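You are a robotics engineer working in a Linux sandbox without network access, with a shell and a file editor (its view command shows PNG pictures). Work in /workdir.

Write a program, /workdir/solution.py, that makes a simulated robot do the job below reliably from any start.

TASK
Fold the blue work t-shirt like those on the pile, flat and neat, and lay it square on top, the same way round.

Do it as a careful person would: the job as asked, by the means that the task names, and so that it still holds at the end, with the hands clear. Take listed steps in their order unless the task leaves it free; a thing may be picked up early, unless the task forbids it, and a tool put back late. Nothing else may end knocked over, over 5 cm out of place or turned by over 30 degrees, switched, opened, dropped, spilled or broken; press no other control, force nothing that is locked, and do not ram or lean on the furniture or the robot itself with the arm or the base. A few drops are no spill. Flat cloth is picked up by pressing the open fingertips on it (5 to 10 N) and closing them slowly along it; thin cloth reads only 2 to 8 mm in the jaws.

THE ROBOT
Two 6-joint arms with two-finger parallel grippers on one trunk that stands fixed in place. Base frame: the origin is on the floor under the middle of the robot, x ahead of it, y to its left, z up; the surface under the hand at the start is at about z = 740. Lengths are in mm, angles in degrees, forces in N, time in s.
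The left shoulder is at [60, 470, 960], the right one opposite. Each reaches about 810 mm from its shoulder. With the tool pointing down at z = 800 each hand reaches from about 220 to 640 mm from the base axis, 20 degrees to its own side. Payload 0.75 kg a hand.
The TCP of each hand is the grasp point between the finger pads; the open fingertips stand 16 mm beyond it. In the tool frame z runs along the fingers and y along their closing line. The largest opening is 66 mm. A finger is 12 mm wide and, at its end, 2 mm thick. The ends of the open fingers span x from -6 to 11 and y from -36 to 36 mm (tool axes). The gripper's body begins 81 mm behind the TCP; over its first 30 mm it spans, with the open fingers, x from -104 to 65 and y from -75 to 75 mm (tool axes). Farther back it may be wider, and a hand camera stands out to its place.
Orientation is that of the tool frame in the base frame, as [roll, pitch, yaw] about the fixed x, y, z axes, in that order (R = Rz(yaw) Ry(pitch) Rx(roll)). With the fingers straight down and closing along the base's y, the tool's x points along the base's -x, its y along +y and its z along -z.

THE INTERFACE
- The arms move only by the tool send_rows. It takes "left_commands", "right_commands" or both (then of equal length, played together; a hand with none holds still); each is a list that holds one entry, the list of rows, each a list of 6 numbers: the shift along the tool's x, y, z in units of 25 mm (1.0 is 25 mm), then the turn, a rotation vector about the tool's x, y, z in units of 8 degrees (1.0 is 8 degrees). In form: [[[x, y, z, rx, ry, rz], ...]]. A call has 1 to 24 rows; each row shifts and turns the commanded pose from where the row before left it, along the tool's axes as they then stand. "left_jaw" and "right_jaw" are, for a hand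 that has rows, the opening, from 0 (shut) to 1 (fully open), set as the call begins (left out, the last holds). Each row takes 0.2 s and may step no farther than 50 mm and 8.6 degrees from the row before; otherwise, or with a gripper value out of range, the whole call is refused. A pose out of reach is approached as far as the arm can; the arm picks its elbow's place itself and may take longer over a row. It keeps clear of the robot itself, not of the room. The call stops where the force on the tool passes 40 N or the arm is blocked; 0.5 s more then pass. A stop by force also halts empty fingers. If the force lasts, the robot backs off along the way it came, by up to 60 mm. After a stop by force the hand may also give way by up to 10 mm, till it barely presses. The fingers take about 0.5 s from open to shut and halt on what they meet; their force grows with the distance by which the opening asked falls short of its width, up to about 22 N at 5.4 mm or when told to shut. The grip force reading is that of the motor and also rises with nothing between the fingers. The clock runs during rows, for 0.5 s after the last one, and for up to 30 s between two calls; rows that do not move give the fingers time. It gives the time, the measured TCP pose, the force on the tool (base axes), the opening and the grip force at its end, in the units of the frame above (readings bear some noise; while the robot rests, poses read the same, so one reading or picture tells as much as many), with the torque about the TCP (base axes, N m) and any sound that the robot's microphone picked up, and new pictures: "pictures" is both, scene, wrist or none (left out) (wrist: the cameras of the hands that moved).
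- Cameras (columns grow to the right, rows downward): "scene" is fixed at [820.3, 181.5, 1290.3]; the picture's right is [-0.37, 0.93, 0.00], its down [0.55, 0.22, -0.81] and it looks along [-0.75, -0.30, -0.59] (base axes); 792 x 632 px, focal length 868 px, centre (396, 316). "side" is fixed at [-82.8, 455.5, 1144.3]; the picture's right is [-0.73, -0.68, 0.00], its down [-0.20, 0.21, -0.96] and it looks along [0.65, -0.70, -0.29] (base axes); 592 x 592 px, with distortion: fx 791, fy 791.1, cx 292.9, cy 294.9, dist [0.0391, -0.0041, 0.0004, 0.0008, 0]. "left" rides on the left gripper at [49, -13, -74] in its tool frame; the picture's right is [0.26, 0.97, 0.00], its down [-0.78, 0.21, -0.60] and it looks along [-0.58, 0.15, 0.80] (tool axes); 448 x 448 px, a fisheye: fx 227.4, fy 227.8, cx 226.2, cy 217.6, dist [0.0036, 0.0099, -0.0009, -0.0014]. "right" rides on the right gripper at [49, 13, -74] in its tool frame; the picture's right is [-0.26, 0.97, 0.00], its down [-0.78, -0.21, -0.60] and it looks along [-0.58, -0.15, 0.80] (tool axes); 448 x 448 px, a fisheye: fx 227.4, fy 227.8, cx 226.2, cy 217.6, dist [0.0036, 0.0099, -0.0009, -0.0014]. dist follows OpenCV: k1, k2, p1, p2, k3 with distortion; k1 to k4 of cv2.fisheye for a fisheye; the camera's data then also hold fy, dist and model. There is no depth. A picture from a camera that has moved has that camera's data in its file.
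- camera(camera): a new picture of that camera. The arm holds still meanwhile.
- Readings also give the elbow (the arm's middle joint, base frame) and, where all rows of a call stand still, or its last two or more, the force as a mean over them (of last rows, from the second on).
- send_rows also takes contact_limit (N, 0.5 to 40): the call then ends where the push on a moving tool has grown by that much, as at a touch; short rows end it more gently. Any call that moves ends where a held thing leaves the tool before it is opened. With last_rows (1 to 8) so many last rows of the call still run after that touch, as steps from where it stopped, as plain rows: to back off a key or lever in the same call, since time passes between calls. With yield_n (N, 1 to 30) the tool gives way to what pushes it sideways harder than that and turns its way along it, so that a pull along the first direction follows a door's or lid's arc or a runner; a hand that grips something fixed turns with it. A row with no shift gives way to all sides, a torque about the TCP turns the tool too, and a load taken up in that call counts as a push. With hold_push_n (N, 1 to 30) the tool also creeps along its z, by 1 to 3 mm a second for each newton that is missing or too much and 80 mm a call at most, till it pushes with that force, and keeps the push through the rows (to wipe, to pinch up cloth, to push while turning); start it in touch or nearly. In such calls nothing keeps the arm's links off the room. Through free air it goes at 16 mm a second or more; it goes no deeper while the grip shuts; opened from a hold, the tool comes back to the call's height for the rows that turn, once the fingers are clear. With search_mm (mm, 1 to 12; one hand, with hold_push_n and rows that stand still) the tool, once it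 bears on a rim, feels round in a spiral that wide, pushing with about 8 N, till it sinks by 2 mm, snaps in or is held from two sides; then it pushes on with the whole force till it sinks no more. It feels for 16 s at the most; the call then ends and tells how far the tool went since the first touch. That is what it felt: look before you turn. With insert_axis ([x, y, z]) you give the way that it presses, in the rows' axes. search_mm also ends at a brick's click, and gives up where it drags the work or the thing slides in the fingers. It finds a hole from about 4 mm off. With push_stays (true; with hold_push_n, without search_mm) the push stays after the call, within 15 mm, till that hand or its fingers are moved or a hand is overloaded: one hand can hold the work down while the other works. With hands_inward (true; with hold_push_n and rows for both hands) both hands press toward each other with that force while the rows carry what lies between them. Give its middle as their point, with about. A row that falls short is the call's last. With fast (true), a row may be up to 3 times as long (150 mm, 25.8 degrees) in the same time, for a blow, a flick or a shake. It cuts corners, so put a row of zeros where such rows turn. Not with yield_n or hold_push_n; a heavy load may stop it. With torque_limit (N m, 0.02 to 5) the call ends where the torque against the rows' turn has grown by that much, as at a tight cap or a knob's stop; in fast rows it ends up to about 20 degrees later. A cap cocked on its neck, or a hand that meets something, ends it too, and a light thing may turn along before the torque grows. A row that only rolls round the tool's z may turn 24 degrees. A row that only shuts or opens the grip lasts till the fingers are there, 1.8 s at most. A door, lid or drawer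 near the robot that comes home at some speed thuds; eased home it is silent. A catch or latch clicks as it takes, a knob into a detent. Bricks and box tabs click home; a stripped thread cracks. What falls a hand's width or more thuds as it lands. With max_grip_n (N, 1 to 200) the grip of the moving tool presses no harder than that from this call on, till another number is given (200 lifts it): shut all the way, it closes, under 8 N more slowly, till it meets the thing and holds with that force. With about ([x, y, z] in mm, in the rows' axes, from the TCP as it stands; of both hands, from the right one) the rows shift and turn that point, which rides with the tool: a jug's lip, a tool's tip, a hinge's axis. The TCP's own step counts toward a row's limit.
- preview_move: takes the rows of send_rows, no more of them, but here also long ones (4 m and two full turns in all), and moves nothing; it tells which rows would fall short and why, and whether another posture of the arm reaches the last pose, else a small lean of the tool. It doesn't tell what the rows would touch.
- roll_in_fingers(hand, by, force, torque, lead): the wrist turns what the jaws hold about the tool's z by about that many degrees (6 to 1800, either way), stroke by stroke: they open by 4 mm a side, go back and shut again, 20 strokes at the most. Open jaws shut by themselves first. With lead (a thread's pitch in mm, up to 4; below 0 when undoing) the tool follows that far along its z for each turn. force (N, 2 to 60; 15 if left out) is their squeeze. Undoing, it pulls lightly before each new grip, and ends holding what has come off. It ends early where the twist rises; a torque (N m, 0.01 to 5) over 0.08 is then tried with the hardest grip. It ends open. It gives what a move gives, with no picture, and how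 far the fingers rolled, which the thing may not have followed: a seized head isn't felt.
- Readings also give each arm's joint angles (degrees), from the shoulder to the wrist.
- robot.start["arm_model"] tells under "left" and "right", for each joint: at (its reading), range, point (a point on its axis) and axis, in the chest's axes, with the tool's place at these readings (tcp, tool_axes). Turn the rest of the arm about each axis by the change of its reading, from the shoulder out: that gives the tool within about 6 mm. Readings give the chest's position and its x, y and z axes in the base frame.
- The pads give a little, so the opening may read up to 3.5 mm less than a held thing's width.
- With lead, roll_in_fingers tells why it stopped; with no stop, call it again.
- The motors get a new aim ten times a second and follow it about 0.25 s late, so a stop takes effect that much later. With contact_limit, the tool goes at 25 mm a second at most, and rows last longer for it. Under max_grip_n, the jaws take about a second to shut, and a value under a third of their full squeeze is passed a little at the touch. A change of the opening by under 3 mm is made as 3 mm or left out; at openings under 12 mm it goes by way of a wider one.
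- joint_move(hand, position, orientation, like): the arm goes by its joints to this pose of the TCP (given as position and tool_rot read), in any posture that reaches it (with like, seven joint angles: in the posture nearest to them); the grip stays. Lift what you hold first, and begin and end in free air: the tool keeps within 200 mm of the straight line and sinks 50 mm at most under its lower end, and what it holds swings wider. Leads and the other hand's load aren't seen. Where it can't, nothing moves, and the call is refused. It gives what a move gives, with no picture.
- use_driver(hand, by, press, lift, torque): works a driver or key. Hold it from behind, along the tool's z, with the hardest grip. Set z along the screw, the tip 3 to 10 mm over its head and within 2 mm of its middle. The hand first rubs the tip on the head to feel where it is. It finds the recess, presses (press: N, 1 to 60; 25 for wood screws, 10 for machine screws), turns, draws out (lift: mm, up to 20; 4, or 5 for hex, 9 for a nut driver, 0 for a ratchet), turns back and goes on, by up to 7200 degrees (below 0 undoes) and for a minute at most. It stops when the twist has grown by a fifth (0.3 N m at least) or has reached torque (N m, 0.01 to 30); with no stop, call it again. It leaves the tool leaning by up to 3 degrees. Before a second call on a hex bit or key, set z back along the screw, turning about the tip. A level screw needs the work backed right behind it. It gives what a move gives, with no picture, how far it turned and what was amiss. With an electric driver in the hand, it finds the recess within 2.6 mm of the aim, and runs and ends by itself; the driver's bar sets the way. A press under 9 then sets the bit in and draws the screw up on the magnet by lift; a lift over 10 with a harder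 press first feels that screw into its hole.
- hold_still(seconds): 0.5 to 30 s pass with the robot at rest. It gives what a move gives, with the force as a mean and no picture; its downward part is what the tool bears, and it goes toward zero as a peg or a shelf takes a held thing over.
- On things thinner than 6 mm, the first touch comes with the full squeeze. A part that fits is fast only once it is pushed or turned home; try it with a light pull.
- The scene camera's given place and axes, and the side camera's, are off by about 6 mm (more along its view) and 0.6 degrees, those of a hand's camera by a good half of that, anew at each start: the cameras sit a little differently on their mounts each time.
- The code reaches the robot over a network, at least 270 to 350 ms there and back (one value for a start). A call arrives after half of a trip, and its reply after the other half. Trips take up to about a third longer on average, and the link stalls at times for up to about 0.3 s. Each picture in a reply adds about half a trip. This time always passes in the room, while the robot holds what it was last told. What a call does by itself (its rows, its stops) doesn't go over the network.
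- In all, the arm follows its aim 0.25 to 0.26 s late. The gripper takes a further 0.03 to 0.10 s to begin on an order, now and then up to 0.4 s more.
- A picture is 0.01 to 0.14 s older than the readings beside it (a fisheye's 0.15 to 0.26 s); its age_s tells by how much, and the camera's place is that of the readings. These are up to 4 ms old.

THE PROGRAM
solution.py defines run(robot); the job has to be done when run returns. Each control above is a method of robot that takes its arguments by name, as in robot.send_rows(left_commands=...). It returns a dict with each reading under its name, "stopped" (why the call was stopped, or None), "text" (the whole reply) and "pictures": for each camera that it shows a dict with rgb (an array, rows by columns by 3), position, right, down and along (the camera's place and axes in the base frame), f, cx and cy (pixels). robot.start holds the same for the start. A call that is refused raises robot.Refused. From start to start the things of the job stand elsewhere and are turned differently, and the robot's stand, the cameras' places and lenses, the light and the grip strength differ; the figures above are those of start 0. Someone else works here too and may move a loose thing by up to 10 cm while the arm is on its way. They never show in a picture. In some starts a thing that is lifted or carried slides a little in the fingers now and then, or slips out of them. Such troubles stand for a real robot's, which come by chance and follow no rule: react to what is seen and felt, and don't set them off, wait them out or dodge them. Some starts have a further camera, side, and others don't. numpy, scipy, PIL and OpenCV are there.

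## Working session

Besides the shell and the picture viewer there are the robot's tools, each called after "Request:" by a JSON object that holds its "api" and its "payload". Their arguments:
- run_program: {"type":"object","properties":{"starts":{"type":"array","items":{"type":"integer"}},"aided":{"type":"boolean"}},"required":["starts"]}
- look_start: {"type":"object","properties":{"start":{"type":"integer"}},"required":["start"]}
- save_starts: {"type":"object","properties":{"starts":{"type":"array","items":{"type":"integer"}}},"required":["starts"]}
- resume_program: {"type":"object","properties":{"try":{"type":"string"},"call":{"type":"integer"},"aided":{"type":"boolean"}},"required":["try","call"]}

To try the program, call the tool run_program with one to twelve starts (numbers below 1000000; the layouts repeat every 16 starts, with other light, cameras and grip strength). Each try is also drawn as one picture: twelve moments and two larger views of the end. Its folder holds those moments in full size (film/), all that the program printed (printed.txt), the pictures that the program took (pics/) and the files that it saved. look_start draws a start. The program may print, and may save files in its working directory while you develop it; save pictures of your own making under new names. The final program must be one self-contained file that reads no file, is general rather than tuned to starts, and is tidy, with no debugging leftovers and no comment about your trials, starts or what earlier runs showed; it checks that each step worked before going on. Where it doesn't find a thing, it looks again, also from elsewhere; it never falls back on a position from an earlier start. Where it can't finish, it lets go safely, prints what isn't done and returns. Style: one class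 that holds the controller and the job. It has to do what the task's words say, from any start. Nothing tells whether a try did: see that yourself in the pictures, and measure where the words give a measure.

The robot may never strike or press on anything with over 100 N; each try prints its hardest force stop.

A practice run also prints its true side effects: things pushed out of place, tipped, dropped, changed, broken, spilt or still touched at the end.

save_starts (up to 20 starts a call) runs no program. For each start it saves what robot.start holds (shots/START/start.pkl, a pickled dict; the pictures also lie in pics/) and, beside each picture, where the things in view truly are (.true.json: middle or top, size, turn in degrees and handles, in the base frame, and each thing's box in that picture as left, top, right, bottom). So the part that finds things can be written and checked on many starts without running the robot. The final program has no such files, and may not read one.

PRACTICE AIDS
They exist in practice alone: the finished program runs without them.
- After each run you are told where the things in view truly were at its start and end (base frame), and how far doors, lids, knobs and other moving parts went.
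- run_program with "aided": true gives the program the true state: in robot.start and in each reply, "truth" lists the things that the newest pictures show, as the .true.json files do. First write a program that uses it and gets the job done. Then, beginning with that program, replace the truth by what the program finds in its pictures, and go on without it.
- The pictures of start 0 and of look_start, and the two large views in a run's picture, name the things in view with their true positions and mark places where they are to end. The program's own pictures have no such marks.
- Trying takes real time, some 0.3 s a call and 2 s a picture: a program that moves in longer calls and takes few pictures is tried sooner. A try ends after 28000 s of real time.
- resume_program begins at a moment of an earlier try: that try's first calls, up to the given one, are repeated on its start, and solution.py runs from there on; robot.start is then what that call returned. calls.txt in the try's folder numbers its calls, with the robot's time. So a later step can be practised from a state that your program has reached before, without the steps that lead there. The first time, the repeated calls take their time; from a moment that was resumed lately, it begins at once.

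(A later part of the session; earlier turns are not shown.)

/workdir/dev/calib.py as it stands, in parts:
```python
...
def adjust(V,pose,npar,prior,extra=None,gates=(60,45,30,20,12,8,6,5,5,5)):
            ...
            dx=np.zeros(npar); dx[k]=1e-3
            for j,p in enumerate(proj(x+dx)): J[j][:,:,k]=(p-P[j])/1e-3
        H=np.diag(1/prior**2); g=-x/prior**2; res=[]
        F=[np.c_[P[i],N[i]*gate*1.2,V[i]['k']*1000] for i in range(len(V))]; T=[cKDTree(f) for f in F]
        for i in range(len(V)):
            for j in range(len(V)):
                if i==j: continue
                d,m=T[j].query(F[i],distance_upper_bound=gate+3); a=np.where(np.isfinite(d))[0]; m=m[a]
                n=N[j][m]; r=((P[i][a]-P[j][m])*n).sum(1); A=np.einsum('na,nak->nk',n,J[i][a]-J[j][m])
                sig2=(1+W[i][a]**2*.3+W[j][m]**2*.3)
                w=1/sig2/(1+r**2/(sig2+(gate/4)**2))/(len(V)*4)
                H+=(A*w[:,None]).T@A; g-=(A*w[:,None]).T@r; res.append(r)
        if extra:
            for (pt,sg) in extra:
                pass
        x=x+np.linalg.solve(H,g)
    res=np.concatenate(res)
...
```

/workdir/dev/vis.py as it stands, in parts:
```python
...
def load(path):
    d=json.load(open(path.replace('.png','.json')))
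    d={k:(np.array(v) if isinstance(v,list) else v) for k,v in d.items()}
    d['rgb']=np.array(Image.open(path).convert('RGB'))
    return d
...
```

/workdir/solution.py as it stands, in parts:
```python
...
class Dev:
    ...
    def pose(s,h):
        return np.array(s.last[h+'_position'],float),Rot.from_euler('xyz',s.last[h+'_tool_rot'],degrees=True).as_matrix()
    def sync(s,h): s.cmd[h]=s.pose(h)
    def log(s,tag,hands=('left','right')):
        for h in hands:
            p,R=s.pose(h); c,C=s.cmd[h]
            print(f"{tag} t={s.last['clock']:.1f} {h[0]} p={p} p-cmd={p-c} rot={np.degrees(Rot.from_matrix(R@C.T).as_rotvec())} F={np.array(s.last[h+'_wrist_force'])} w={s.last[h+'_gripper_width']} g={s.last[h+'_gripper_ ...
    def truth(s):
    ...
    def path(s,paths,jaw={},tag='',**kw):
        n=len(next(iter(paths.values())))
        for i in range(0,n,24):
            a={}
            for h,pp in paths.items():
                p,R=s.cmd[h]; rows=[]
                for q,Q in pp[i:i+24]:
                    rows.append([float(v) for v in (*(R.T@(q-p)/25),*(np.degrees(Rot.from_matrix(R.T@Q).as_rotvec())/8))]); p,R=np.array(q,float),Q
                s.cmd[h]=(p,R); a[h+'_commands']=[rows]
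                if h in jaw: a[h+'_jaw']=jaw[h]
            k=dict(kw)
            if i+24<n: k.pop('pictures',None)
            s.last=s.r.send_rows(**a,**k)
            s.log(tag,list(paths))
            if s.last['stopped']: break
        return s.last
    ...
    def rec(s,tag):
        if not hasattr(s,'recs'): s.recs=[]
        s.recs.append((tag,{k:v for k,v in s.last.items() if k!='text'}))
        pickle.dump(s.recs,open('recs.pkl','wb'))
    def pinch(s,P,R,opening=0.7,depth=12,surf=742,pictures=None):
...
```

```bash
cd /workdir; cat > dev/core.py <<'EOF'
import cv2
import numpy as np
from scipy import ndimage
from scipy.spatial import cKDTree
from scipy.spatial.transform import Rotation, Slerp

HANDS = ("left", "right")
SIDE = {"left": 1.0, "right": -1.0}
UP = np.array([0.0, 0.0, 1.0])
TABLE = 740.0
CLOTH = TABLE + 2.0
TIP = np.array([2.5, 0.0, 16.0])
UPPER_ARM, FOREARM, HAND = 305.9, 300.0, 199.7
REACH = 586.0


def unit(v):
    v = np.asarray(v, float)
    return v / (np.linalg.norm(v, axis=-1, keepdims=True) + 1e-12)


def turn(axis, degrees):
    return Rotation.from_rotvec(np.asarray(axis, float) * np.radians(degrees)).as_matrix()


def bearing(v):
    return float(np.degrees(np.arctan2(v[1], v[0])))


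def heading(degrees):
    return np.array([np.cos(np.radians(degrees)), np.sin(np.radians(degrees))])


def lifted(xy, z):
    return np.array([xy[0], xy[1], z], float)


def tool_axes(yaw=0.0, lean=0.0, toward=0.0):
    """Fingers down, turned by yaw, then leant so that they point toward the given bearing."""
    return turn(lifted(heading(toward - 90), 0), lean) @ turn(UP, yaw) @ np.diag([-1.0, 1.0, -1.0])


class ShirtFolder:
    def __init__(self, robot):
        self.robot = robot
        self.reading = robot.start
        self.shoulder = {h: np.array([60.0, 470.0 * SIDE[h], 960.0]) for h in HANDS}
        self.joint_error = {h: np.zeros(6) for h in HANDS}
        self.mount_error = {c: np.zeros(6) for c in (*HANDS, "scene", "side")}
        self.aim = {h: self.read_pose(h) for h in HANDS}
        self.goal = {h: self.tip_pose(h) for h in HANDS}

    # ---- kinematics

    def read_pose(self, hand):
        axes = Rotation.from_euler("xyz", self.reading[hand + "_tool_rot"], degrees=True).as_matrix()
        return np.array(self.reading[hand + "_position"], float), axes

    def joint_lines(self, hand, tcp, axes):
        """Direction of, and a point on, each joint's axis for this tool pose (elbow up)."""
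        shoulder = self.shoulder[hand]
        wrist = tcp - HAND * axes[:, 2]
        span = min(np.linalg.norm(wrist - shoulder), UPPER_ARM + FOREARM - 0.1)
        out = unit(wrist - shoulder)
        across = unit(np.cross(UP, out))
        along = (span ** 2 + UPPER_ARM ** 2 - FOREARM ** 2) / (2 * span)
        elbow = shoulder + along * out + np.sqrt(UPPER_ARM ** 2 - along ** 2) * np.cross(out, across)
        forearm = unit(wrist - elbow)
        return [(UP, shoulder), (across, shoulder), (across, elbow), (forearm, wrist),
                (unit(np.cross(forearm, axes[:, 2])), wrist), (axes[:, 2], wrist)]

    @staticmethod
    def displaced(lines, errors, position, axes):
        for (axis, point), error in zip(lines[::-1], errors[::-1]):
            rotation = turn(axis, error)
            position, axes = point + rotation @ (position - point), rotation @ axes
        return position, axes

    def true_tip(self, hand, tcp, axes):
        return self.displaced(self.joint_lines(hand, tcp, axes), self.joint_error[hand], tcp + axes @ TIP, axes)

    def tip_pose(self, hand):
        return self.true_tip(hand, *self.read_pose(hand))

    def motor_pose(self, hand, tip, axes):
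        """The pose to command so that the fingertips truly come to this one."""
        tcp, rot = tip - axes @ TIP, axes
        for _ in range(3):
            rot = axes @ self.true_tip(hand, tcp, rot)[1].T @ rot
            tcp = tcp + tip - self.true_tip(hand, tcp, rot)[0]
        return tcp, rot

    def wrist_span(self, hand, tip, axes):
        tcp, rot = self.motor_pose(hand, np.asarray(tip, float), axes)
        return np.linalg.norm(tcp - HAND * rot[:, 2] - self.shoulder[hand])

    def posture(self, hand, tip, yaw=0.0, lean=0.0, toward=None, reach=REACH - 6):
        """The pose at this point with the least lean, from the given one on, that the arm reaches."""
        tip = np.asarray(tip, float)
        if toward is None:
            toward = bearing(tip - self.shoulder[hand])
        for angle in np.arange(lean, 76.0, 2.0):
            axes = tool_axes(yaw, angle, toward)
            if self.wrist_span(hand, tip, axes) < reach:
                break
        return tip, axes

    # ---- motion

    def follow(self, paths, jaw=None, hold=0, **options):
        """Plays true fingertip poses, one list a hand and all equally long, a row each."""
        aims = {}
        for hand, path in paths.items():
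            aims[hand] = [self.aim[hand]]
            for tip, axes in path:
                tcp, rot = self.motor_pose(hand, tip, axes)
                arm = tcp - HAND * rot[:, 2] - self.shoulder[hand]
                aims[hand].append((tcp - unit(arm) * max(0.0, np.linalg.norm(arm) - REACH - 4), rot))
            self.goal[hand] = path[-1]
        rows = {hand: [] for hand in paths}
        for i in range(len(next(iter(paths.values())))):
            count = max(self.rows_needed(a[i], a[i + 1], 49.0) for a in aims.values())
            for hand, a in aims.items():
                poses = [a[i]] + self.between(a[i], a[i + 1], count)
                for (p, r), (q, s) in zip(poses, poses[1:]):
                    spin = np.degrees(Rotation.from_matrix(r.T @ s).as_rotvec())
                    rows[hand].append([*map(float, r.T @ (q - p) / 25), *map(float, spin / 8)])
        for hand in paths:
            rows[hand] += [[0.0] * 6] * hold
            self.aim[hand] = aims[hand][-1]
        total = len(next(iter(rows.values())))
        pictures = options.pop("pictures", None)
        for first in range(0, total, 24):
            call = dict(options)
            for hand in paths:
                call[hand + "_commands"] = [rows[hand][first:first + 24]]
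                if jaw is not None:
                    call[hand + "_jaw"] = jaw
            if pictures and first + 24 >= total:
                call["pictures"] = pictures
            self.reading = self.robot.send_rows(**call)
            if self.reading["stopped"]:
                break
        for hand in paths:
            if self.reading["stopped"] or np.linalg.norm(self.read_pose(hand)[0] - self.aim[hand][0]) > 35:
                self.aim[hand] = self.read_pose(hand)
                self.goal[hand] = self.tip_pose(hand)
        return not self.reading["stopped"]

    @staticmethod
    def rows_needed(a, b, step, spin=8.4):
        angle = np.degrees(Rotation.from_matrix(a[1].T @ b[1]).magnitude())
        return max(1, int(np.ceil(max(np.linalg.norm(b[0] - a[0]) / step, angle / spin))))

    @staticmethod
    def between(a, b, count):
        shares = np.arange(1, count + 1) / count
        axes = Slerp([0, 1], Rotation.from_matrix([a[1], b[1]]))(shares).as_matrix()
        return [(a[0] + (b[0] - a[0]) * s, r) for s, r in zip(shares, axes)]

    def move(self, *legs, step=42.0, **options):
        """Goes straight through the given poses; each leg is a dict from hand to pose."""
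        paths = {hand: [] for hand in legs[0]}
        at = {hand: self.goal[hand] for hand in paths}
        for leg in legs:
            count = max(self.rows_needed(at[h], leg[h], step, 7.8) for h in paths)
            for hand in paths:
                paths[hand] += self.between(at[hand], leg[hand], count)
            at = leg
        return self.follow(paths, **options)

    def shifted(self, hands, shift):
        return {h: (self.goal[h][0] + shift, self.goal[h][1]) for h in hands}

    # ---- pictures

    @staticmethod
    def rays(picture, pixels):
        a = (pixels[:, 0] - picture["cx"]) / picture["f"]
        b = (pixels[:, 1] - picture["cy"]) / picture.get("fy", picture["f"])
        k = picture.get("dist")
        if picture.get("model") == "fisheye":
            radius = np.hypot(a, b) + 1e-9
            angle = radius
            for _ in range(5):
                angle = radius / np.polyval([k[3], k[2], k[1], k[0], 1], angle ** 2)
            return np.stack([np.sin(angle) * a / radius, np.sin(angle) * b / radius, np.cos(angle)], 1)
        if k is not None and len(a):
            a, b = cv2.undistortPoints(np.stack([a, b], 1)[:, None], np.eye(3), np.array(k, float))[:, 0].T
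        return unit(np.stack([a, b, np.ones_like(a)], 1))

    def views(self):
        """The pictures of the last reply, each with what is needed to place its camera."""
        found = []
        for name, picture in self.reading["pictures"].items():
            view = dict(name=name, picture=picture, play=np.zeros(6), origin=np.array(picture["position"], float),
                        axes=np.array([picture["right"], picture["down"], picture["along"]], float).T)
            if name in HANDS:
                view["lines"] = self.joint_lines(name, *self.read_pose(name))
            found.append(view)
        return found

    def camera_pose(self, view):
        error = self.mount_error[view["name"]]
        origin, axes = view["origin"] + view["axes"] @ error[:3], view["axes"] @ turn(error[3:], 1.0)
        if "lines" in view:
            return self.displaced(view["lines"], self.joint_error[view["name"]] + view["play"], origin, axes)
        return origin, axes

    def on_plane(self, view, rays, height=CLOTH):
        origin, axes = self.camera_pose(view)
        d = rays @ axes.T
        return origin[:2] + d[:, :2] * ((height - origin[2]) / np.minimum(d[:, 2], -1e-3))[:, None]

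    @staticmethod
    def edges(picture):
        """Sub-pixel points on the cloth's outline (kind 0) and the print's (kind 1), with outward normals."""
        image = cv2.GaussianBlur(picture["rgb"].astype("f4"), (0, 0), 0.8)
        red, green, blue = image.transpose(2, 0, 1)
        total = red + green + blue + 30
        inside = np.zeros(red.shape, bool)
        inside[3:-3, 3:-3] = True
        if picture.get("model") == "fisheye":
            v, u = np.indices(red.shape)
            inside &= np.hypot(u - picture["cx"], v - picture["cy"]) < 238
        blueness, yellowness = blue - red, (red + green) / 2 - blue
        sure = (blueness / total > 0.12) & (blue > 70) & inside
        none = np.zeros(0), np.zeros((0, 2)), np.zeros((0, 2))
        if sure.sum() < 200:
            return none
        cloth = np.median(image[sure], 0)
        light = (blueness / total < 0.03) & (green > 1.15 * cloth[1]) & inside
        if light.sum() < 200:
            return none
        table = np.median(image[light], 0)
        masks = [(0, blueness, blueness > (cloth[2] - cloth[0] + table[2] - table[0]) / 2)]
        yellow = (yellowness / total > 0.13) & (red > 110) & inside
        if yellow.sum() > 30:
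            level = (np.median(yellowness[yellow]) + (cloth[0] + cloth[1]) / 2 - cloth[2]) / 2
            masks.append((1, yellowness, (yellowness > level) & ndimage.binary_dilation(yellow, iterations=3)))

        def at(field, points):
            return ndimage.map_coordinates(field.astype("f4"), points.T[::-1], order=1, mode="nearest")

        found = [none]
        for kind, field, mask in masks:
            contours = cv2.findContours(mask.astype("u1"), cv2.RETR_EXTERNAL, cv2.CHAIN_APPROX_NONE)[0]
            contours = [c[:, 0] for c in contours if len(c) > 40]
            if not contours:
                continue
            points = np.vstack(contours)[::3].astype(float)
            dv, du = np.gradient(cv2.GaussianBlur(field, (0, 0), 1.5))
            normals = -unit(np.stack([at(du, points), at(dv, points)], 1))
            profile = np.stack([at(field, points + normals * s) for s in np.arange(-4, 4.1, 0.5)], 1)
            high, low = profile[:, :2].mean(1, keepdims=True), profile[:, -2:].mean(1, keepdims=True)
            points += normals * (np.clip((profile - low) / (high - low + 1e-6), 0, 1).sum(1, keepdims=True) / 2 - 4.25)
            outer, inner = points + 4 * normals, points - 4 * normals
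            good = (at(inside, outer) > 0.99) & (at(inside, inner) > 0.99)
            if kind == 0:
                good &= (at(green, outer) > 0.72 * table[1]) & (at(blueness / total, outer) < 0.04)
                good &= (at(blueness / total, inner) > 0.1) & (at(yellowness / total, outer) < 0.11)
            else:
                good &= (at(blueness / total, outer) > 0.08) & (at(blue, outer) > 0.6 * cloth[2])
            found.append((np.full(good.sum(), kind), points[good], normals[good]))
        return tuple(np.concatenate(part) for part in zip(*found))

    def calibrate(self, views, y_range):
        """Fits the joints' zero errors and the cameras' mounts so that all views show the shirt in one place."""
        used = []
        for view in views:
            kind, pixels, normals = self.edges(view["picture"])
            rays = self.rays(view["picture"], pixels)
            xy = self.on_plane(view, rays)
            keep = (rays @ view["axes"][2] < -0.35) & (xy[:, 1] > y_range[0]) & (xy[:, 1] < y_range[1])
            if keep.sum() > 15:
                pixels, normals = pixels[keep], normals[keep]
                steps = (0, normals[:, ::-1] * [1, -1], normals)
                used.append((view, kind[keep], [self.rays(view["picture"], pixels + s) for s in steps]))
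        unknowns = [(self.joint_error[h], i, s) for h in HANDS for i, s in enumerate((0.8, 0.6, 0.7, 3, 3, 3))]
        for name, error in self.mount_error.items():
            spread = (2, 2, 2, 0.25, 0.25, 0.25) if name in HANDS else (3.5, 3.5, 6, 0.35, 0.35, 0.35)
            unknowns += [(error, i, s) for i, s in enumerate(spread)]
        unknowns += [(v["play"], i, 0.25) for v, _, _ in used if "lines" in v for i in (3, 4, 5)]
        firmness = np.array([s for _, _, s in unknowns], float) ** -2
        for gate in (60, 45, 30, 20, 12, 8, 6, 5):
            seen = []
            for view, kind, (rays, along, outward) in used:
                xy = self.on_plane(view, rays)
                normals = unit(self.on_plane(view, along) - xy)[:, ::-1] * [1, -1]
                pixel = np.sum(normals * (self.on_plane(view, outward) - xy), 1)
                normals *= np.sign(pixel)[:, None]
                slope = np.zeros((len(xy), 2, len(unknowns)))
                own = (self.joint_error.get(view["name"]), self.mount_error[view["name"]], view["play"])
                for k, (array, i, _) in enumerate(unknowns):
                    if any(array is a for a in own):
                        array[i] += 1e-3
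                        slope[:, :, k] = (self.on_plane(view, rays) - xy) / 1e-3
                        array[i] -= 1e-3
                keys = np.c_[xy, normals * gate * 1.2, kind * 1000]
                seen.append((xy, normals, 0.5 + 0.3 * pixel ** 2, slope, keys, cKDTree(keys)))
            matrix, push = np.diag(firmness), -firmness * [a[i] for a, i, _ in unknowns]
            gaps = []
            for first in seen:
                for second in seen:
                    if first is second:
                        continue
                    distance, j = second[5].query(first[4], distance_upper_bound=gate + 3)
                    i = np.flatnonzero(np.isfinite(distance))
                    j = j[i]
                    gap = np.sum((first[0][i] - second[0][j]) * second[1][j], 1)
                    rows = np.einsum("na,nak->nk", second[1][j], first[3][i] - second[3][j])
                    noise = first[2][i] + second[2][j]
                    weight = 1 / (noise * (1 + gap ** 2 / (noise + (gate / 4) ** 2)) * 3 * len(seen))
                    matrix += (rows.T * weight) @ rows
                    push -= (rows.T * weight) @ gap
                    gaps.append(gap)
            for (array, i, _), change in zip(unknowns, np.linalg.solve(matrix, push)):
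                array[i] += change
        self.goal = {h: self.true_tip(h, *self.aim[h]) for h in HANDS}
        gaps = np.concatenate(gaps)
        return len(gaps), np.median(np.abs(gaps))

    def survey(self):
        views = self.views()
        for x, y, z, yaw, lean in ((380, 230, 1090, 0, -8), (500, 200, 980, 45, 10), (380, 250, 920, 75, 0),
                                   (560, 230, 920, -10, 15)):
            self.move({h: self.posture(h, (x, SIDE[h] * y - 30, z), -SIDE[h] * yaw, lean, 0.0) for h in HANDS},
                      hold=2, jaw=1.0, pictures="wrist")
            views += self.views()
        return views
EOF
cat > dev/devx.py <<'EOF'

import pickle, time
np.set_printoptions(precision=1, suppress=True, linewidth=190)
LAYOUT={(392, 142, 976): 0, (282, 63, 1076): 1, (272, 99, 1072): 2, (332, 117, 991): 3, (380, 174, 985): 4, (287, 29, 1045): 5, (286, 34, 1048): 6, (344, 77, 1038): 7, (349, 229, 1038): 8, (330, 126, 1036): 9, (318, 154, 1026): 10, (340, 91, 975): 11, (325, 138, 1028): 12, (326, 262, 1072): 13, (332, 120, 1018): 14, (336, 105, 1024): 15}
class Dev(ShirtFolder):
    def __init__(s,robot):
        s.logf=open('log.txt','w'); s.recs=[]; s.tag=''; s.calls=0; s.lastruth=None
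        super().__init__(robot)
        p=np.array(robot.start['left_position']); s.lay=LAYOUT[min(LAYOUT,key=lambda k:np.linalg.norm(p-k))]
        s.note_truth()
    def say(s,*a): print(*a,file=s.logf,flush=True)
    def note_truth(s):
        T=s.reading.get('truth') or []; T=T['things'] if isinstance(T,dict) else T
        for t in T:
            if 'work' in t['name']: s.lastruth=t
            elif t['centre'][2]>760: s.piletruth=t
    def tell(s,tag):
        t=s.lastruth
        if t: s.say('TRUTH',tag,{k:t[k] for k in t if k not in ('name','box')})
    def follow(s,paths,**k):
        ok=super().follow(paths,**k); r=s.reading; s.note_truth()
        for h in paths:
            p,R=s.tip_pose(h); g,G=s.goal[h]
            s.say(f"{s.tag:8s} t={r['clock']:.1f} {h[0]} tip={p} err={p-g} rot={np.degrees(Rotation.from_matrix(R@G.T).as_rotvec())} F={np.array(r[h+'_wrist_force'])} w={r[h+'_gripper_width']} g={r[h+'_gripper_force']} q={np.array(r[h+'_joint angles'])[4:].round()} {r['stopped'] or ''}")
        return ok
    def keep(s,tag,views=None):
        out=[]
        for v in views or s.views():
            o,A=s.camera_pose(v); c=dict(v['picture']); c.update(position=o,right=A[:,0],down=A[:,1],along=A[:,2]); out.append((v['name'],c))
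        s.recs.append((tag,out,s.lastruth)); pickle.dump(s.recs,open('recs.pkl','wb')); s.tell(tag)
    def state(s):
        s.say('STATE',repr(dict(t=s.reading['clock'],joint_error={k:v.round(3).tolist() for k,v in s.joint_error.items()},mount_error={k:v.round(3).tolist() for k,v in s.mount_error.items()},aim={h:(s.aim[h][0].round(2).tolist(),s.aim[h][1].round(5).tolist()) for h in HANDS})))
    def setup(s):
        s.tag='survey'; V=s.survey(); oy=s.lastruth['centre'][1]; t=time.process_time()
        s.say('cal',s.calibrate(V,(oy-385,oy+420)),s.joint_error,time.process_time()-t); s.keep('cal',V)
    def pinch(s,poses,opening=.7,depth=12,surf=CLOTH,push=None,grip=200,pictures=None):
        H=list(poses); low={h:max(-8.5*poses[h][1][2,0],8.5*poses[h][1][2,0]) for h in H}
        at=lambda dz,e={h:0 for h in H}: {h:(lifted(poses[h][0],surf+low[h]+dz)-e[h],poses[h][1]) for h in H}
        s.tag='hover'; s.move(at(70),at(25),jaw=opening,**({'pictures':pictures} if pictures else {}))
        e={h:(s.tip_pose(h)[0]-s.goal[h][0])*[1,1,0] for h in H}
        s.tag='down'; s.move(at(-depth,e),step=14)
        s.tag='shut'; s.move(at(-depth,e),hold=3 if grip>100 else 7,jaw=0,max_grip_n=grip)
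        for h in H: s.goal[h]=at(0)[h]
        return [s.reading[h+'_gripper_width'] for h in H]
    def release(s,H,opening=.7,up=60):
        s.tag='open'; s.move(s.shifted(H,0),hold=1,jaw=opening)
        s.tag='up'; s.move(s.shifted(H,UP*up))
    def overview(s,tag,y=0,x=400,lean=8,pictures='both'):
        s.tag='view'; s.move({h:s.posture(h,(x,SIDE[h]*260+y*.6,1150),0,lean,0.) for h in HANDS},hold=2,jaw=1.,pictures=pictures); s.keep(tag)
EOF
cat > dev/e3.py <<'EOF'
def run(robot):
    d=Dev(robot); d.setup(); sh=d.lastruth; oy=sh['centre'][1]
    opening,depth,grip=[(1,12,200),(.7,12,200),(.45,12,200),(.3,12,200),(1,6,200),(.45,6,200),(1,12,25),(.45,12,25),(.7,20,200),(.7,3,200),(.7,12,25),(.7,6,200)][d.lay%12]
    d.say('variant',opening,depth,grip)
    c=np.array(sh['own_corners']); nk=np.array(sh['neck'])
    P=dict(left=(595,nk[1]-85),right=(c[1,0]-25,c[1,1]+40))
    W=[d.pinch({h:d.posture(h,lifted(P[h],742),lean=10) for h in HANDS},opening,depth,grip=grip)]
    d.tag='pull'
    d.move({h:d.posture(h,lifted(np.add(P[h],(10,0)),800),lean=10) for h in HANDS},{h:d.posture(h,lifted(np.add(P[h],(190,0)),800)) for h in HANDS},{h:d.posture(h,lifted(np.add(P[h],(175,0)),775)) for h in HANDS},step=25,max_grip_n=200)
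    d.release(HANDS); d.overview('flat',oy)
    for (x,yaw,lean) in ((400,90,0),(480,0,35),(560,60,20)):
        P=dict(left=(x,oy+200),right=(x,oy-280))
        W.append(d.pinch({h:d.posture(h,lifted(P[h],742),yaw*-SIDE[h],lean=lean) for h in HANDS},opening,depth,grip=grip))
        d.tag='lift'; d.move(d.shifted(HANDS,UP*50),pictures='wrist'); d.keep('lift'); W.append([d.reading[h+'_gripper_width'] for h in HANDS])
        d.move(d.shifted(HANDS,UP*-40)); d.release(HANDS)
    d.overview('end',oy)
    print((opening,depth,grip),W)
EOF
cat dev/core.py dev/devx.py dev/e3.py > solution.py
cat > dev/fake.py <<'EOF'
# kinematics-only stand-in for the robot, to catch coding errors and poses out of reach
import sys,pickle,json,os,numpy as np
from scipy.spatial.transform import Rotation as Rot
class Fake:
    class Refused(Exception): pass
    def __init__(s,n):
        s.start=pickle.load(open(f'/workdir/shots/{n}/start.pkl','rb')); s.start['truth']=json.load(open(f'/workdir/shots/{n}/pics/000_right.true.json'))['things']
        s.st=dict(s.start); s.P={h:(np.array(s.st[h+'_position']),Rot.from_euler('xyz',s.st[h+'_tool_rot'],degrees=True).as_matrix()) for h in ('left','right')}; s.n=0
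    def send_rows(s,**k):
        s.st=dict(s.st); s.n+=1
        for h in s.P:
            if h+'_commands' not in k: continue
            p,R=s.P[h]; rows=k[h+'_commands'][0]; assert 1<=len(rows)<=24
            for r in rows:
                assert np.linalg.norm(r[:3])<=2 and np.linalg.norm(r[3:])*8<=8.6,r
                p=p+R@r[:3]*25; R=R@Rot.from_rotvec(np.radians(r[3:])*8).as_matrix()
            s.P[h]=p,R; s.st[h+'_position']=p.tolist(); s.st[h+'_tool_rot']=Rot.from_matrix(R).as_euler('xyz',degrees=True).tolist()
            if h+'_jaw' in k: s.st[h+'_gripper_width']=max(3,66*k[h+'_jaw'])
        s.st['clock']+=len(rows)*.2+.85
        return s.st
    def camera(s,camera): return s.st
if __name__=='__main__':
    src=open('/workdir/solution.py').read(); os.makedirs('/workdir/tmp/f',exist_ok=True); os.chdir('/workdir/tmp/f')
    for n in sys.argv[1:]:
        g={}; exec(compile(src,'solution.py','exec'),g); g['ShirtFolder'].calibrate=lambda *a:(9999,0); f=Fake(int(n)); g['run'](f); print('calls',f.n,'clock',round(f.st['clock']))
EOF
python3 dev/fake.py 4
```

```text
(1, 6, 200) [[3, 3], [3, 3], [3, 3], [3, 3], [3, 3], [3, 3], [3, 3]]
calls 33 clock 62
```

Request:
{"api": "run_program", "payload": {"starts": [0,1,2,3,4,5,6,7,8,9,10,11], "aided": true}}

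```text
start 0: the program ran to its end; ended at 80 s after 33 calls; force stops 0; side effects: none; picture: runs/005_start0/film.png
truly, at the start (base frame, mm): blue work t-shirt middle [438.0, 6.0, 744.0], its own corners (two of the hem, then the upper outer ends) [[238.0, -364.0, 742.0], [605.0, -352.0, 742.0], [695.0, 200.0, 742.0], [211.0, 178.0, 658.0]], the middle of its top edge [445.0, 316.0, 742.0], 78% lying open
truly, at the end (base frame, mm): blue work t-shirt middle [562.0, 16.0, 745.0], its own corners (two of the hem, then the upper outer ends) [[372.0, -327.0, 742.0], [761.0, -352.0, 748.0], [810.0, 200.0, 741.0], [259.0, 200.0, 742.0]], the middle of its top edge [571.0, 328.0, 742.0], 86% lying open
(1, 12, 200) [[3.9, 5.5], [5.2, 3.6], [5.2, 3.6], [0.0, 0.0], [0.0, 0.0], [0.0, 0.0], [0.0, 0.0]]

start 1: the program ran to its end; ended at 82 s after 33 calls; force stops 0; side effects: none; picture: runs/005_start1/film.png
truly, at the start (base frame, mm): blue work t-shirt middle [438.0, -94.0, 744.0], its own corners (two of the hem, then the upper outer ends) [[238.0, -464.0, 742.0], [605.0, -451.0, 742.0], [694.0, 100.0, 742.0], [211.0, 78.0, 658.0]], the middle of its top edge [445.0, 216.0, 742.0], 78% lying open
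truly, at the end (base frame, mm): blue work t-shirt middle [529.0, -94.0, 746.0], its own corners (two of the hem, then the upper outer ends) [[350.0, -468.0, 742.0], [748.0, -443.0, 751.0], [699.0, 101.0, 741.0], [228.0, 85.0, 745.0]], the middle of its top edge [545.0, 190.0, 742.0], 82% lying open
(0.7, 12, 200) [[3.0, 4.2], [7.4, 3.6], [3.6, 3.4], [2.3, 0.0], [2.1, 0.0], [2.7, 2.9], [2.7, 2.9]]

start 2: the program ran to its end; ended at 79 s after 33 calls; force stops 0; side effects: none; picture: runs/005_start2/film.png
truly, at the start (base frame, mm): blue work t-shirt middle [438.0, 6.0, 744.0], its own corners (two of the hem, then the upper outer ends) [[238.0, -364.0, 742.0], [605.0, -352.0, 742.0], [695.0, 200.0, 742.0], [211.0, 178.0, 658.0]], the middle of its top edge [445.0, 316.0, 742.0], 78% lying open; folded blue t-shirt middle [450.0, -526.0, 769.0], turned -87.0 degrees; folded blue t-shirt middle [444.0, -521.0, 750.0], turned -90.0 degrees
truly, at the end (base frame, mm): blue work t-shirt middle [520.0, 48.0, 746.0], its own corners (two of the hem, then the upper outer ends) [[275.0, -281.0, 742.0], [632.0, -331.0, 742.0], [782.0, 209.0, 741.0], [238.0, 258.0, 743.0]], the middle of its top edge [570.0, 344.0, 742.0], 81% lying open
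(0.45, 12, 200) [[3.6, 0.5], [3.9, 3.6], [3.1, 2.9], [0.0, 0.0], [0.0, 0.0], [0.0, 0.0], [0.0, 0.0]]

start 3: the program ran to its end; ended at 71 s after 33 calls; force stops 0; side effects: none; picture: runs/005_start3/film.png
truly, at the start (base frame, mm): blue work t-shirt middle [438.0, -44.0, 744.0], its own corners (two of the hem, then the upper outer ends) [[238.0, -414.0, 742.0], [605.0, -402.0, 742.0], [695.0, 150.0, 742.0], [211.0, 128.0, 658.0]], the middle of its top edge [445.0, 266.0, 742.0], 78% lying open; folded blue t-shirt middle [476.0, -575.0, 769.0], turned -88.0 degrees; folded blue t-shirt middle [470.0, -570.0, 750.0], turned -91.0 degrees
truly, at the end (base frame, mm): blue work t-shirt middle [435.0, -45.0, 744.0], its own corners (two of the hem, then the upper outer ends) [[239.0, -413.0, 742.0], [628.0, -398.0, 742.0], [694.0, 150.0, 742.0], [211.0, 128.0, 657.0]], the middle of its top edge [427.0, 264.0, 742.0], 79% lying open; folded blue t-shirt middle [476.0, -575.0, 769.0], turned -88.0 degrees; folded blue t-shirt middle [470.0, -570.0, 750.0], turned -91.0 degrees
(0.3, 12, 200) [[0.0, 0.0], [0.0, 0.0], [0.0, 0.0], [0.0, 0.0], [0.0, 0.0], [0.0, 0.0], [0.0, 0.0]]

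start 4: the program ran to its end; ended at 77 s after 33 calls; force stops 0; side effects: none; picture: runs/005_start4/film.png
truly, at the start (base frame, mm): blue work t-shirt middle [438.0, 6.0, 744.0], its own corners (two of the hem, then the upper outer ends) [[238.0, -364.0, 742.0], [605.0, -352.0, 742.0], [695.0, 200.0, 742.0], [211.0, 178.0, 658.0]], the middle of its top edge [445.0, 316.0, 742.0], 78% lying open; folded blue t-shirt middle [513.0, -540.0, 769.0], turned -90.0 degrees; folded blue t-shirt middle [507.0, -534.0, 750.0], turned -93.0 degrees
truly, at the end (base frame, mm): blue work t-shirt middle [480.0, -28.0, 744.0], its own corners (two of the hem, then the upper outer ends) [[324.0, -382.0, 745.0], [750.0, -340.0, 742.0], [706.0, 212.0, 742.0], [211.0, 77.0, 650.0]], the middle of its top edge [443.0, 274.0, 742.0], 83% lying open
(1, 6, 200) [[0.0, 2.5], [0.0, 3.4], [0.0, 3.4], [0.0, 0.0], [0.0, 0.0], [3.3, 0.0], [3.3, 0.0]]

start 5: the program ran to its end; ended at 79 s after 33 calls; force stops 0; side effects: none; picture: runs/005_start5/film.png
truly, at the start (base frame, mm): blue work t-shirt middle [438.0, -94.0, 744.0], its own corners (two of the hem, then the upper outer ends) [[238.0, -464.0, 742.0], [605.0, -452.0, 742.0], [695.0, 100.0, 742.0], [211.0, 78.0, 658.0]], the middle of its top edge [445.0, 216.0, 742.0], 78% lying open; folded blue t-shirt middle [516.0, -625.0, 769.0], turned -90.0 degrees; folded blue t-shirt middle [510.0, -619.0, 750.0], turned -92.0 degrees
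truly, at the end (base frame, mm): blue work t-shirt middle [512.0, -132.0, 745.0], its own corners (two of the hem, then the upper outer ends) [[369.0, -471.0, 745.0], [765.0, -452.0, 745.0], [698.0, 106.0, 741.0], [202.0, -25.0, 681.0]], the middle of its top edge [475.0, 170.0, 742.0], 83% lying open
(0.45, 6, 200) [[0.0, 2.8], [4.0, 0.0], [4.0, 0.0], [0.0, 0.0], [0.0, 0.0], [1.6, 3.4], [1.6, 3.7]]

start 6: the program ran to its end; ended at 79 s after 33 calls; force stops 0; side effects: none; picture: runs/005_start6/film.png
truly, at the start (base frame, mm): blue work t-shirt middle [438.0, -94.0, 744.0], its own corners (two of the hem, then the upper outer ends) [[238.0, -464.0, 742.0], [605.0, -451.0, 742.0], [694.0, 100.0, 742.0], [211.0, 78.0, 658.0]], the middle of its top edge [445.0, 216.0, 742.0], 78% lying open; folded blue t-shirt middle [456.0, -632.0, 769.0], turned -91.0 degrees; folded blue t-shirt middle [450.0, -626.0, 750.0], turned -94.0 degrees
truly, at the end (base frame, mm): blue work t-shirt middle [533.0, -91.0, 745.0], its own corners (two of the hem, then the upper outer ends) [[376.0, -466.0, 742.0], [741.0, -438.0, 755.0], [755.0, 125.0, 741.0], [234.0, 80.0, 745.0]], the middle of its top edge [521.0, 202.0, 742.0], 80% lying open
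(1, 12, 25) [[3.4, 3.4], [4.3, 3.5], [4.2, 3.5], [2.4, 3.2], [2.4, 3.2], [5.0, 2.8], [2.3, 2.8]]

start 7: the program ran to its end; ended at 80 s after 33 calls; force stops 1, the hardest at 52 N; side effects: none; picture: runs/005_start7/film.png
truly, at the start (base frame, mm): blue work t-shirt middle [438.0, -44.0, 744.0], its own corners (two of the hem, then the upper outer ends) [[238.0, -414.0, 742.0], [605.0, -402.0, 742.0], [695.0, 150.0, 742.0], [211.0, 128.0, 658.0]], the middle of its top edge [445.0, 266.0, 742.0], 78% lying open
truly, at the end (base frame, mm): blue work t-shirt middle [483.0, -76.0, 743.0], its own corners (two of the hem, then the upper outer ends) [[312.0, -428.0, 746.0], [739.0, -395.0, 742.0], [693.0, 153.0, 741.0], [207.0, 62.0, 656.0]], the middle of its top edge [473.0, 213.0, 742.0], 83% lying open
(0.45, 12, 25) [[0.0, 3.4], [3.8, 0.0], [2.7, 0.0], [0.0, 2.0], [0.0, 2.0], [0.0, 0.0], [0.0, 0.0]]

start 8: the program ran to its end; ended at 72 s after 33 calls; force stops 0; side effects: none; picture: runs/005_start8/film.png
truly, at the start (base frame, mm): blue work t-shirt middle [438.0, 56.0, 744.0], its own corners (two of the hem, then the upper outer ends) [[238.0, -314.0, 742.0], [605.0, -302.0, 742.0], [695.0, 250.0, 742.0], [211.0, 228.0, 658.0]], the middle of its top edge [445.0, 366.0, 742.0], 78% lying open; folded blue t-shirt middle [461.0, -492.0, 769.0], turned -90.0 degrees; folded blue t-shirt middle [455.0, -486.0, 750.0], turned -92.0 degrees
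truly, at the end (base frame, mm): blue work t-shirt middle [525.0, 99.0, 745.0], its own corners (two of the hem, then the upper outer ends) [[270.0, -229.0, 742.0], [629.0, -270.0, 742.0], [781.0, 259.0, 741.0], [247.0, 310.0, 744.0]], the middle of its top edge [573.0, 401.0, 742.0], 83% lying open; folded blue t-shirt middle [461.0, -492.0, 769.0], turned -90.0 degrees; folded blue t-shirt middle [455.0, -486.0, 750.0], turned -92.0 degrees
(0.7, 20, 200) [[3.2, 1.2], [4.0, 3.2], [3.6, 3.2], [0.0, 0.0], [0.0, 0.0], [0.0, 0.0], [0.0, 0.0]]

start 9: the program ran to its end; ended at 77 s after 33 calls; force stops 0; side effects: none; picture: runs/005_start9/film.png
truly, at the start (base frame, mm): blue work t-shirt middle [438.0, -44.0, 744.0], its own corners (two of the hem, then the upper outer ends) [[238.0, -414.0, 742.0], [605.0, -402.0, 742.0], [695.0, 150.0, 742.0], [211.0, 128.0, 658.0]], the middle of its top edge [445.0, 266.0, 742.0], 78% lying open; folded blue t-shirt middle [511.0, -576.0, 769.0], turned -89.0 degrees; folded blue t-shirt middle [505.0, -570.0, 750.0], turned -92.0 degrees
truly, at the end (base frame, mm): blue work t-shirt middle [538.0, -41.0, 744.0], its own corners (two of the hem, then the upper outer ends) [[306.0, -400.0, 742.0], [736.0, -404.0, 743.0], [771.0, 156.0, 741.0], [220.0, 144.0, 743.0]], the middle of its top edge [543.0, 266.0, 742.0], 89% lying open
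(0.7, 3, 200) [[3.0, 2.2], [5.2, 4.0], [4.2, 4.0], [2.0, 2.0], [2.0, 2.0], [0.0, 2.0], [0.0, 2.0]]

start 10: the program ran to its end; ended at 85 s after 33 calls; force stops 0; side effects: none; picture: runs/005_start10/film.png
truly, at the start (base frame, mm): blue work t-shirt middle [438.0, 56.0, 744.0], its own corners (two of the hem, then the upper outer ends) [[238.0, -314.0, 742.0], [605.0, -302.0, 742.0], [695.0, 250.0, 742.0], [211.0, 228.0, 658.0]], the middle of its top edge [445.0, 366.0, 742.0], 78% lying open; folded blue t-shirt middle [433.0, -478.0, 769.0], turned -89.0 degrees
truly, at the end (base frame, mm): blue work t-shirt middle [526.0, 94.0, 746.0], its own corners (two of the hem, then the upper outer ends) [[293.0, -241.0, 754.0], [640.0, -281.0, 742.0], [783.0, 262.0, 741.0], [243.0, 309.0, 746.0]], the middle of its top edge [560.0, 395.0, 742.0], 83% lying open
(0.7, 12, 25) [[3.0, 0.0], [3.2, 2.9], [3.0, 2.9], [1.9, 0.0], [1.8, 0.0], [0.0, 0.0], [0.0, 0.0]]

start 11: the program ran to its end; ended at 70 s after 33 calls; force stops 1, the hardest at 42 N; side effects: none; picture: runs/005_start11/film.png
truly, at the start (base frame, mm): blue work t-shirt middle [438.0, -44.0, 744.0], its own corners (two of the hem, then the upper outer ends) [[238.0, -414.0, 742.0], [605.0, -402.0, 742.0], [695.0, 150.0, 742.0], [211.0, 128.0, 658.0]], the middle of its top edge [445.0, 266.0, 742.0], 78% lying open; folded blue t-shirt middle [476.0, -583.0, 769.0], turned -85.0 degrees; folded blue t-shirt middle [469.0, -578.0, 750.0], turned -88.0 degrees
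truly, at the end (base frame, mm): blue work t-shirt middle [565.0, -27.0, 743.0], its own corners (two of the hem, then the upper outer ends) [[340.0, -397.0, 742.0], [790.0, -383.0, 746.0], [802.0, 172.0, 741.0], [214.0, 141.0, 740.0]], the middle of its top edge [567.0, 284.0, 742.0], 95% lying open; folded blue t-shirt middle [476.0, -583.0, 769.0], turned -85.0 degrees; folded blue t-shirt middle [469.0, -578.0, 750.0], turned -88.0 degrees
(0.7, 6, 200) [[2.7, 2.7], [0.0, 0.0], [0.0, 0.0], [0.0, 0.0], [0.0, 0.0], [0.0, 0.0], [0.0, 0.0]]
```

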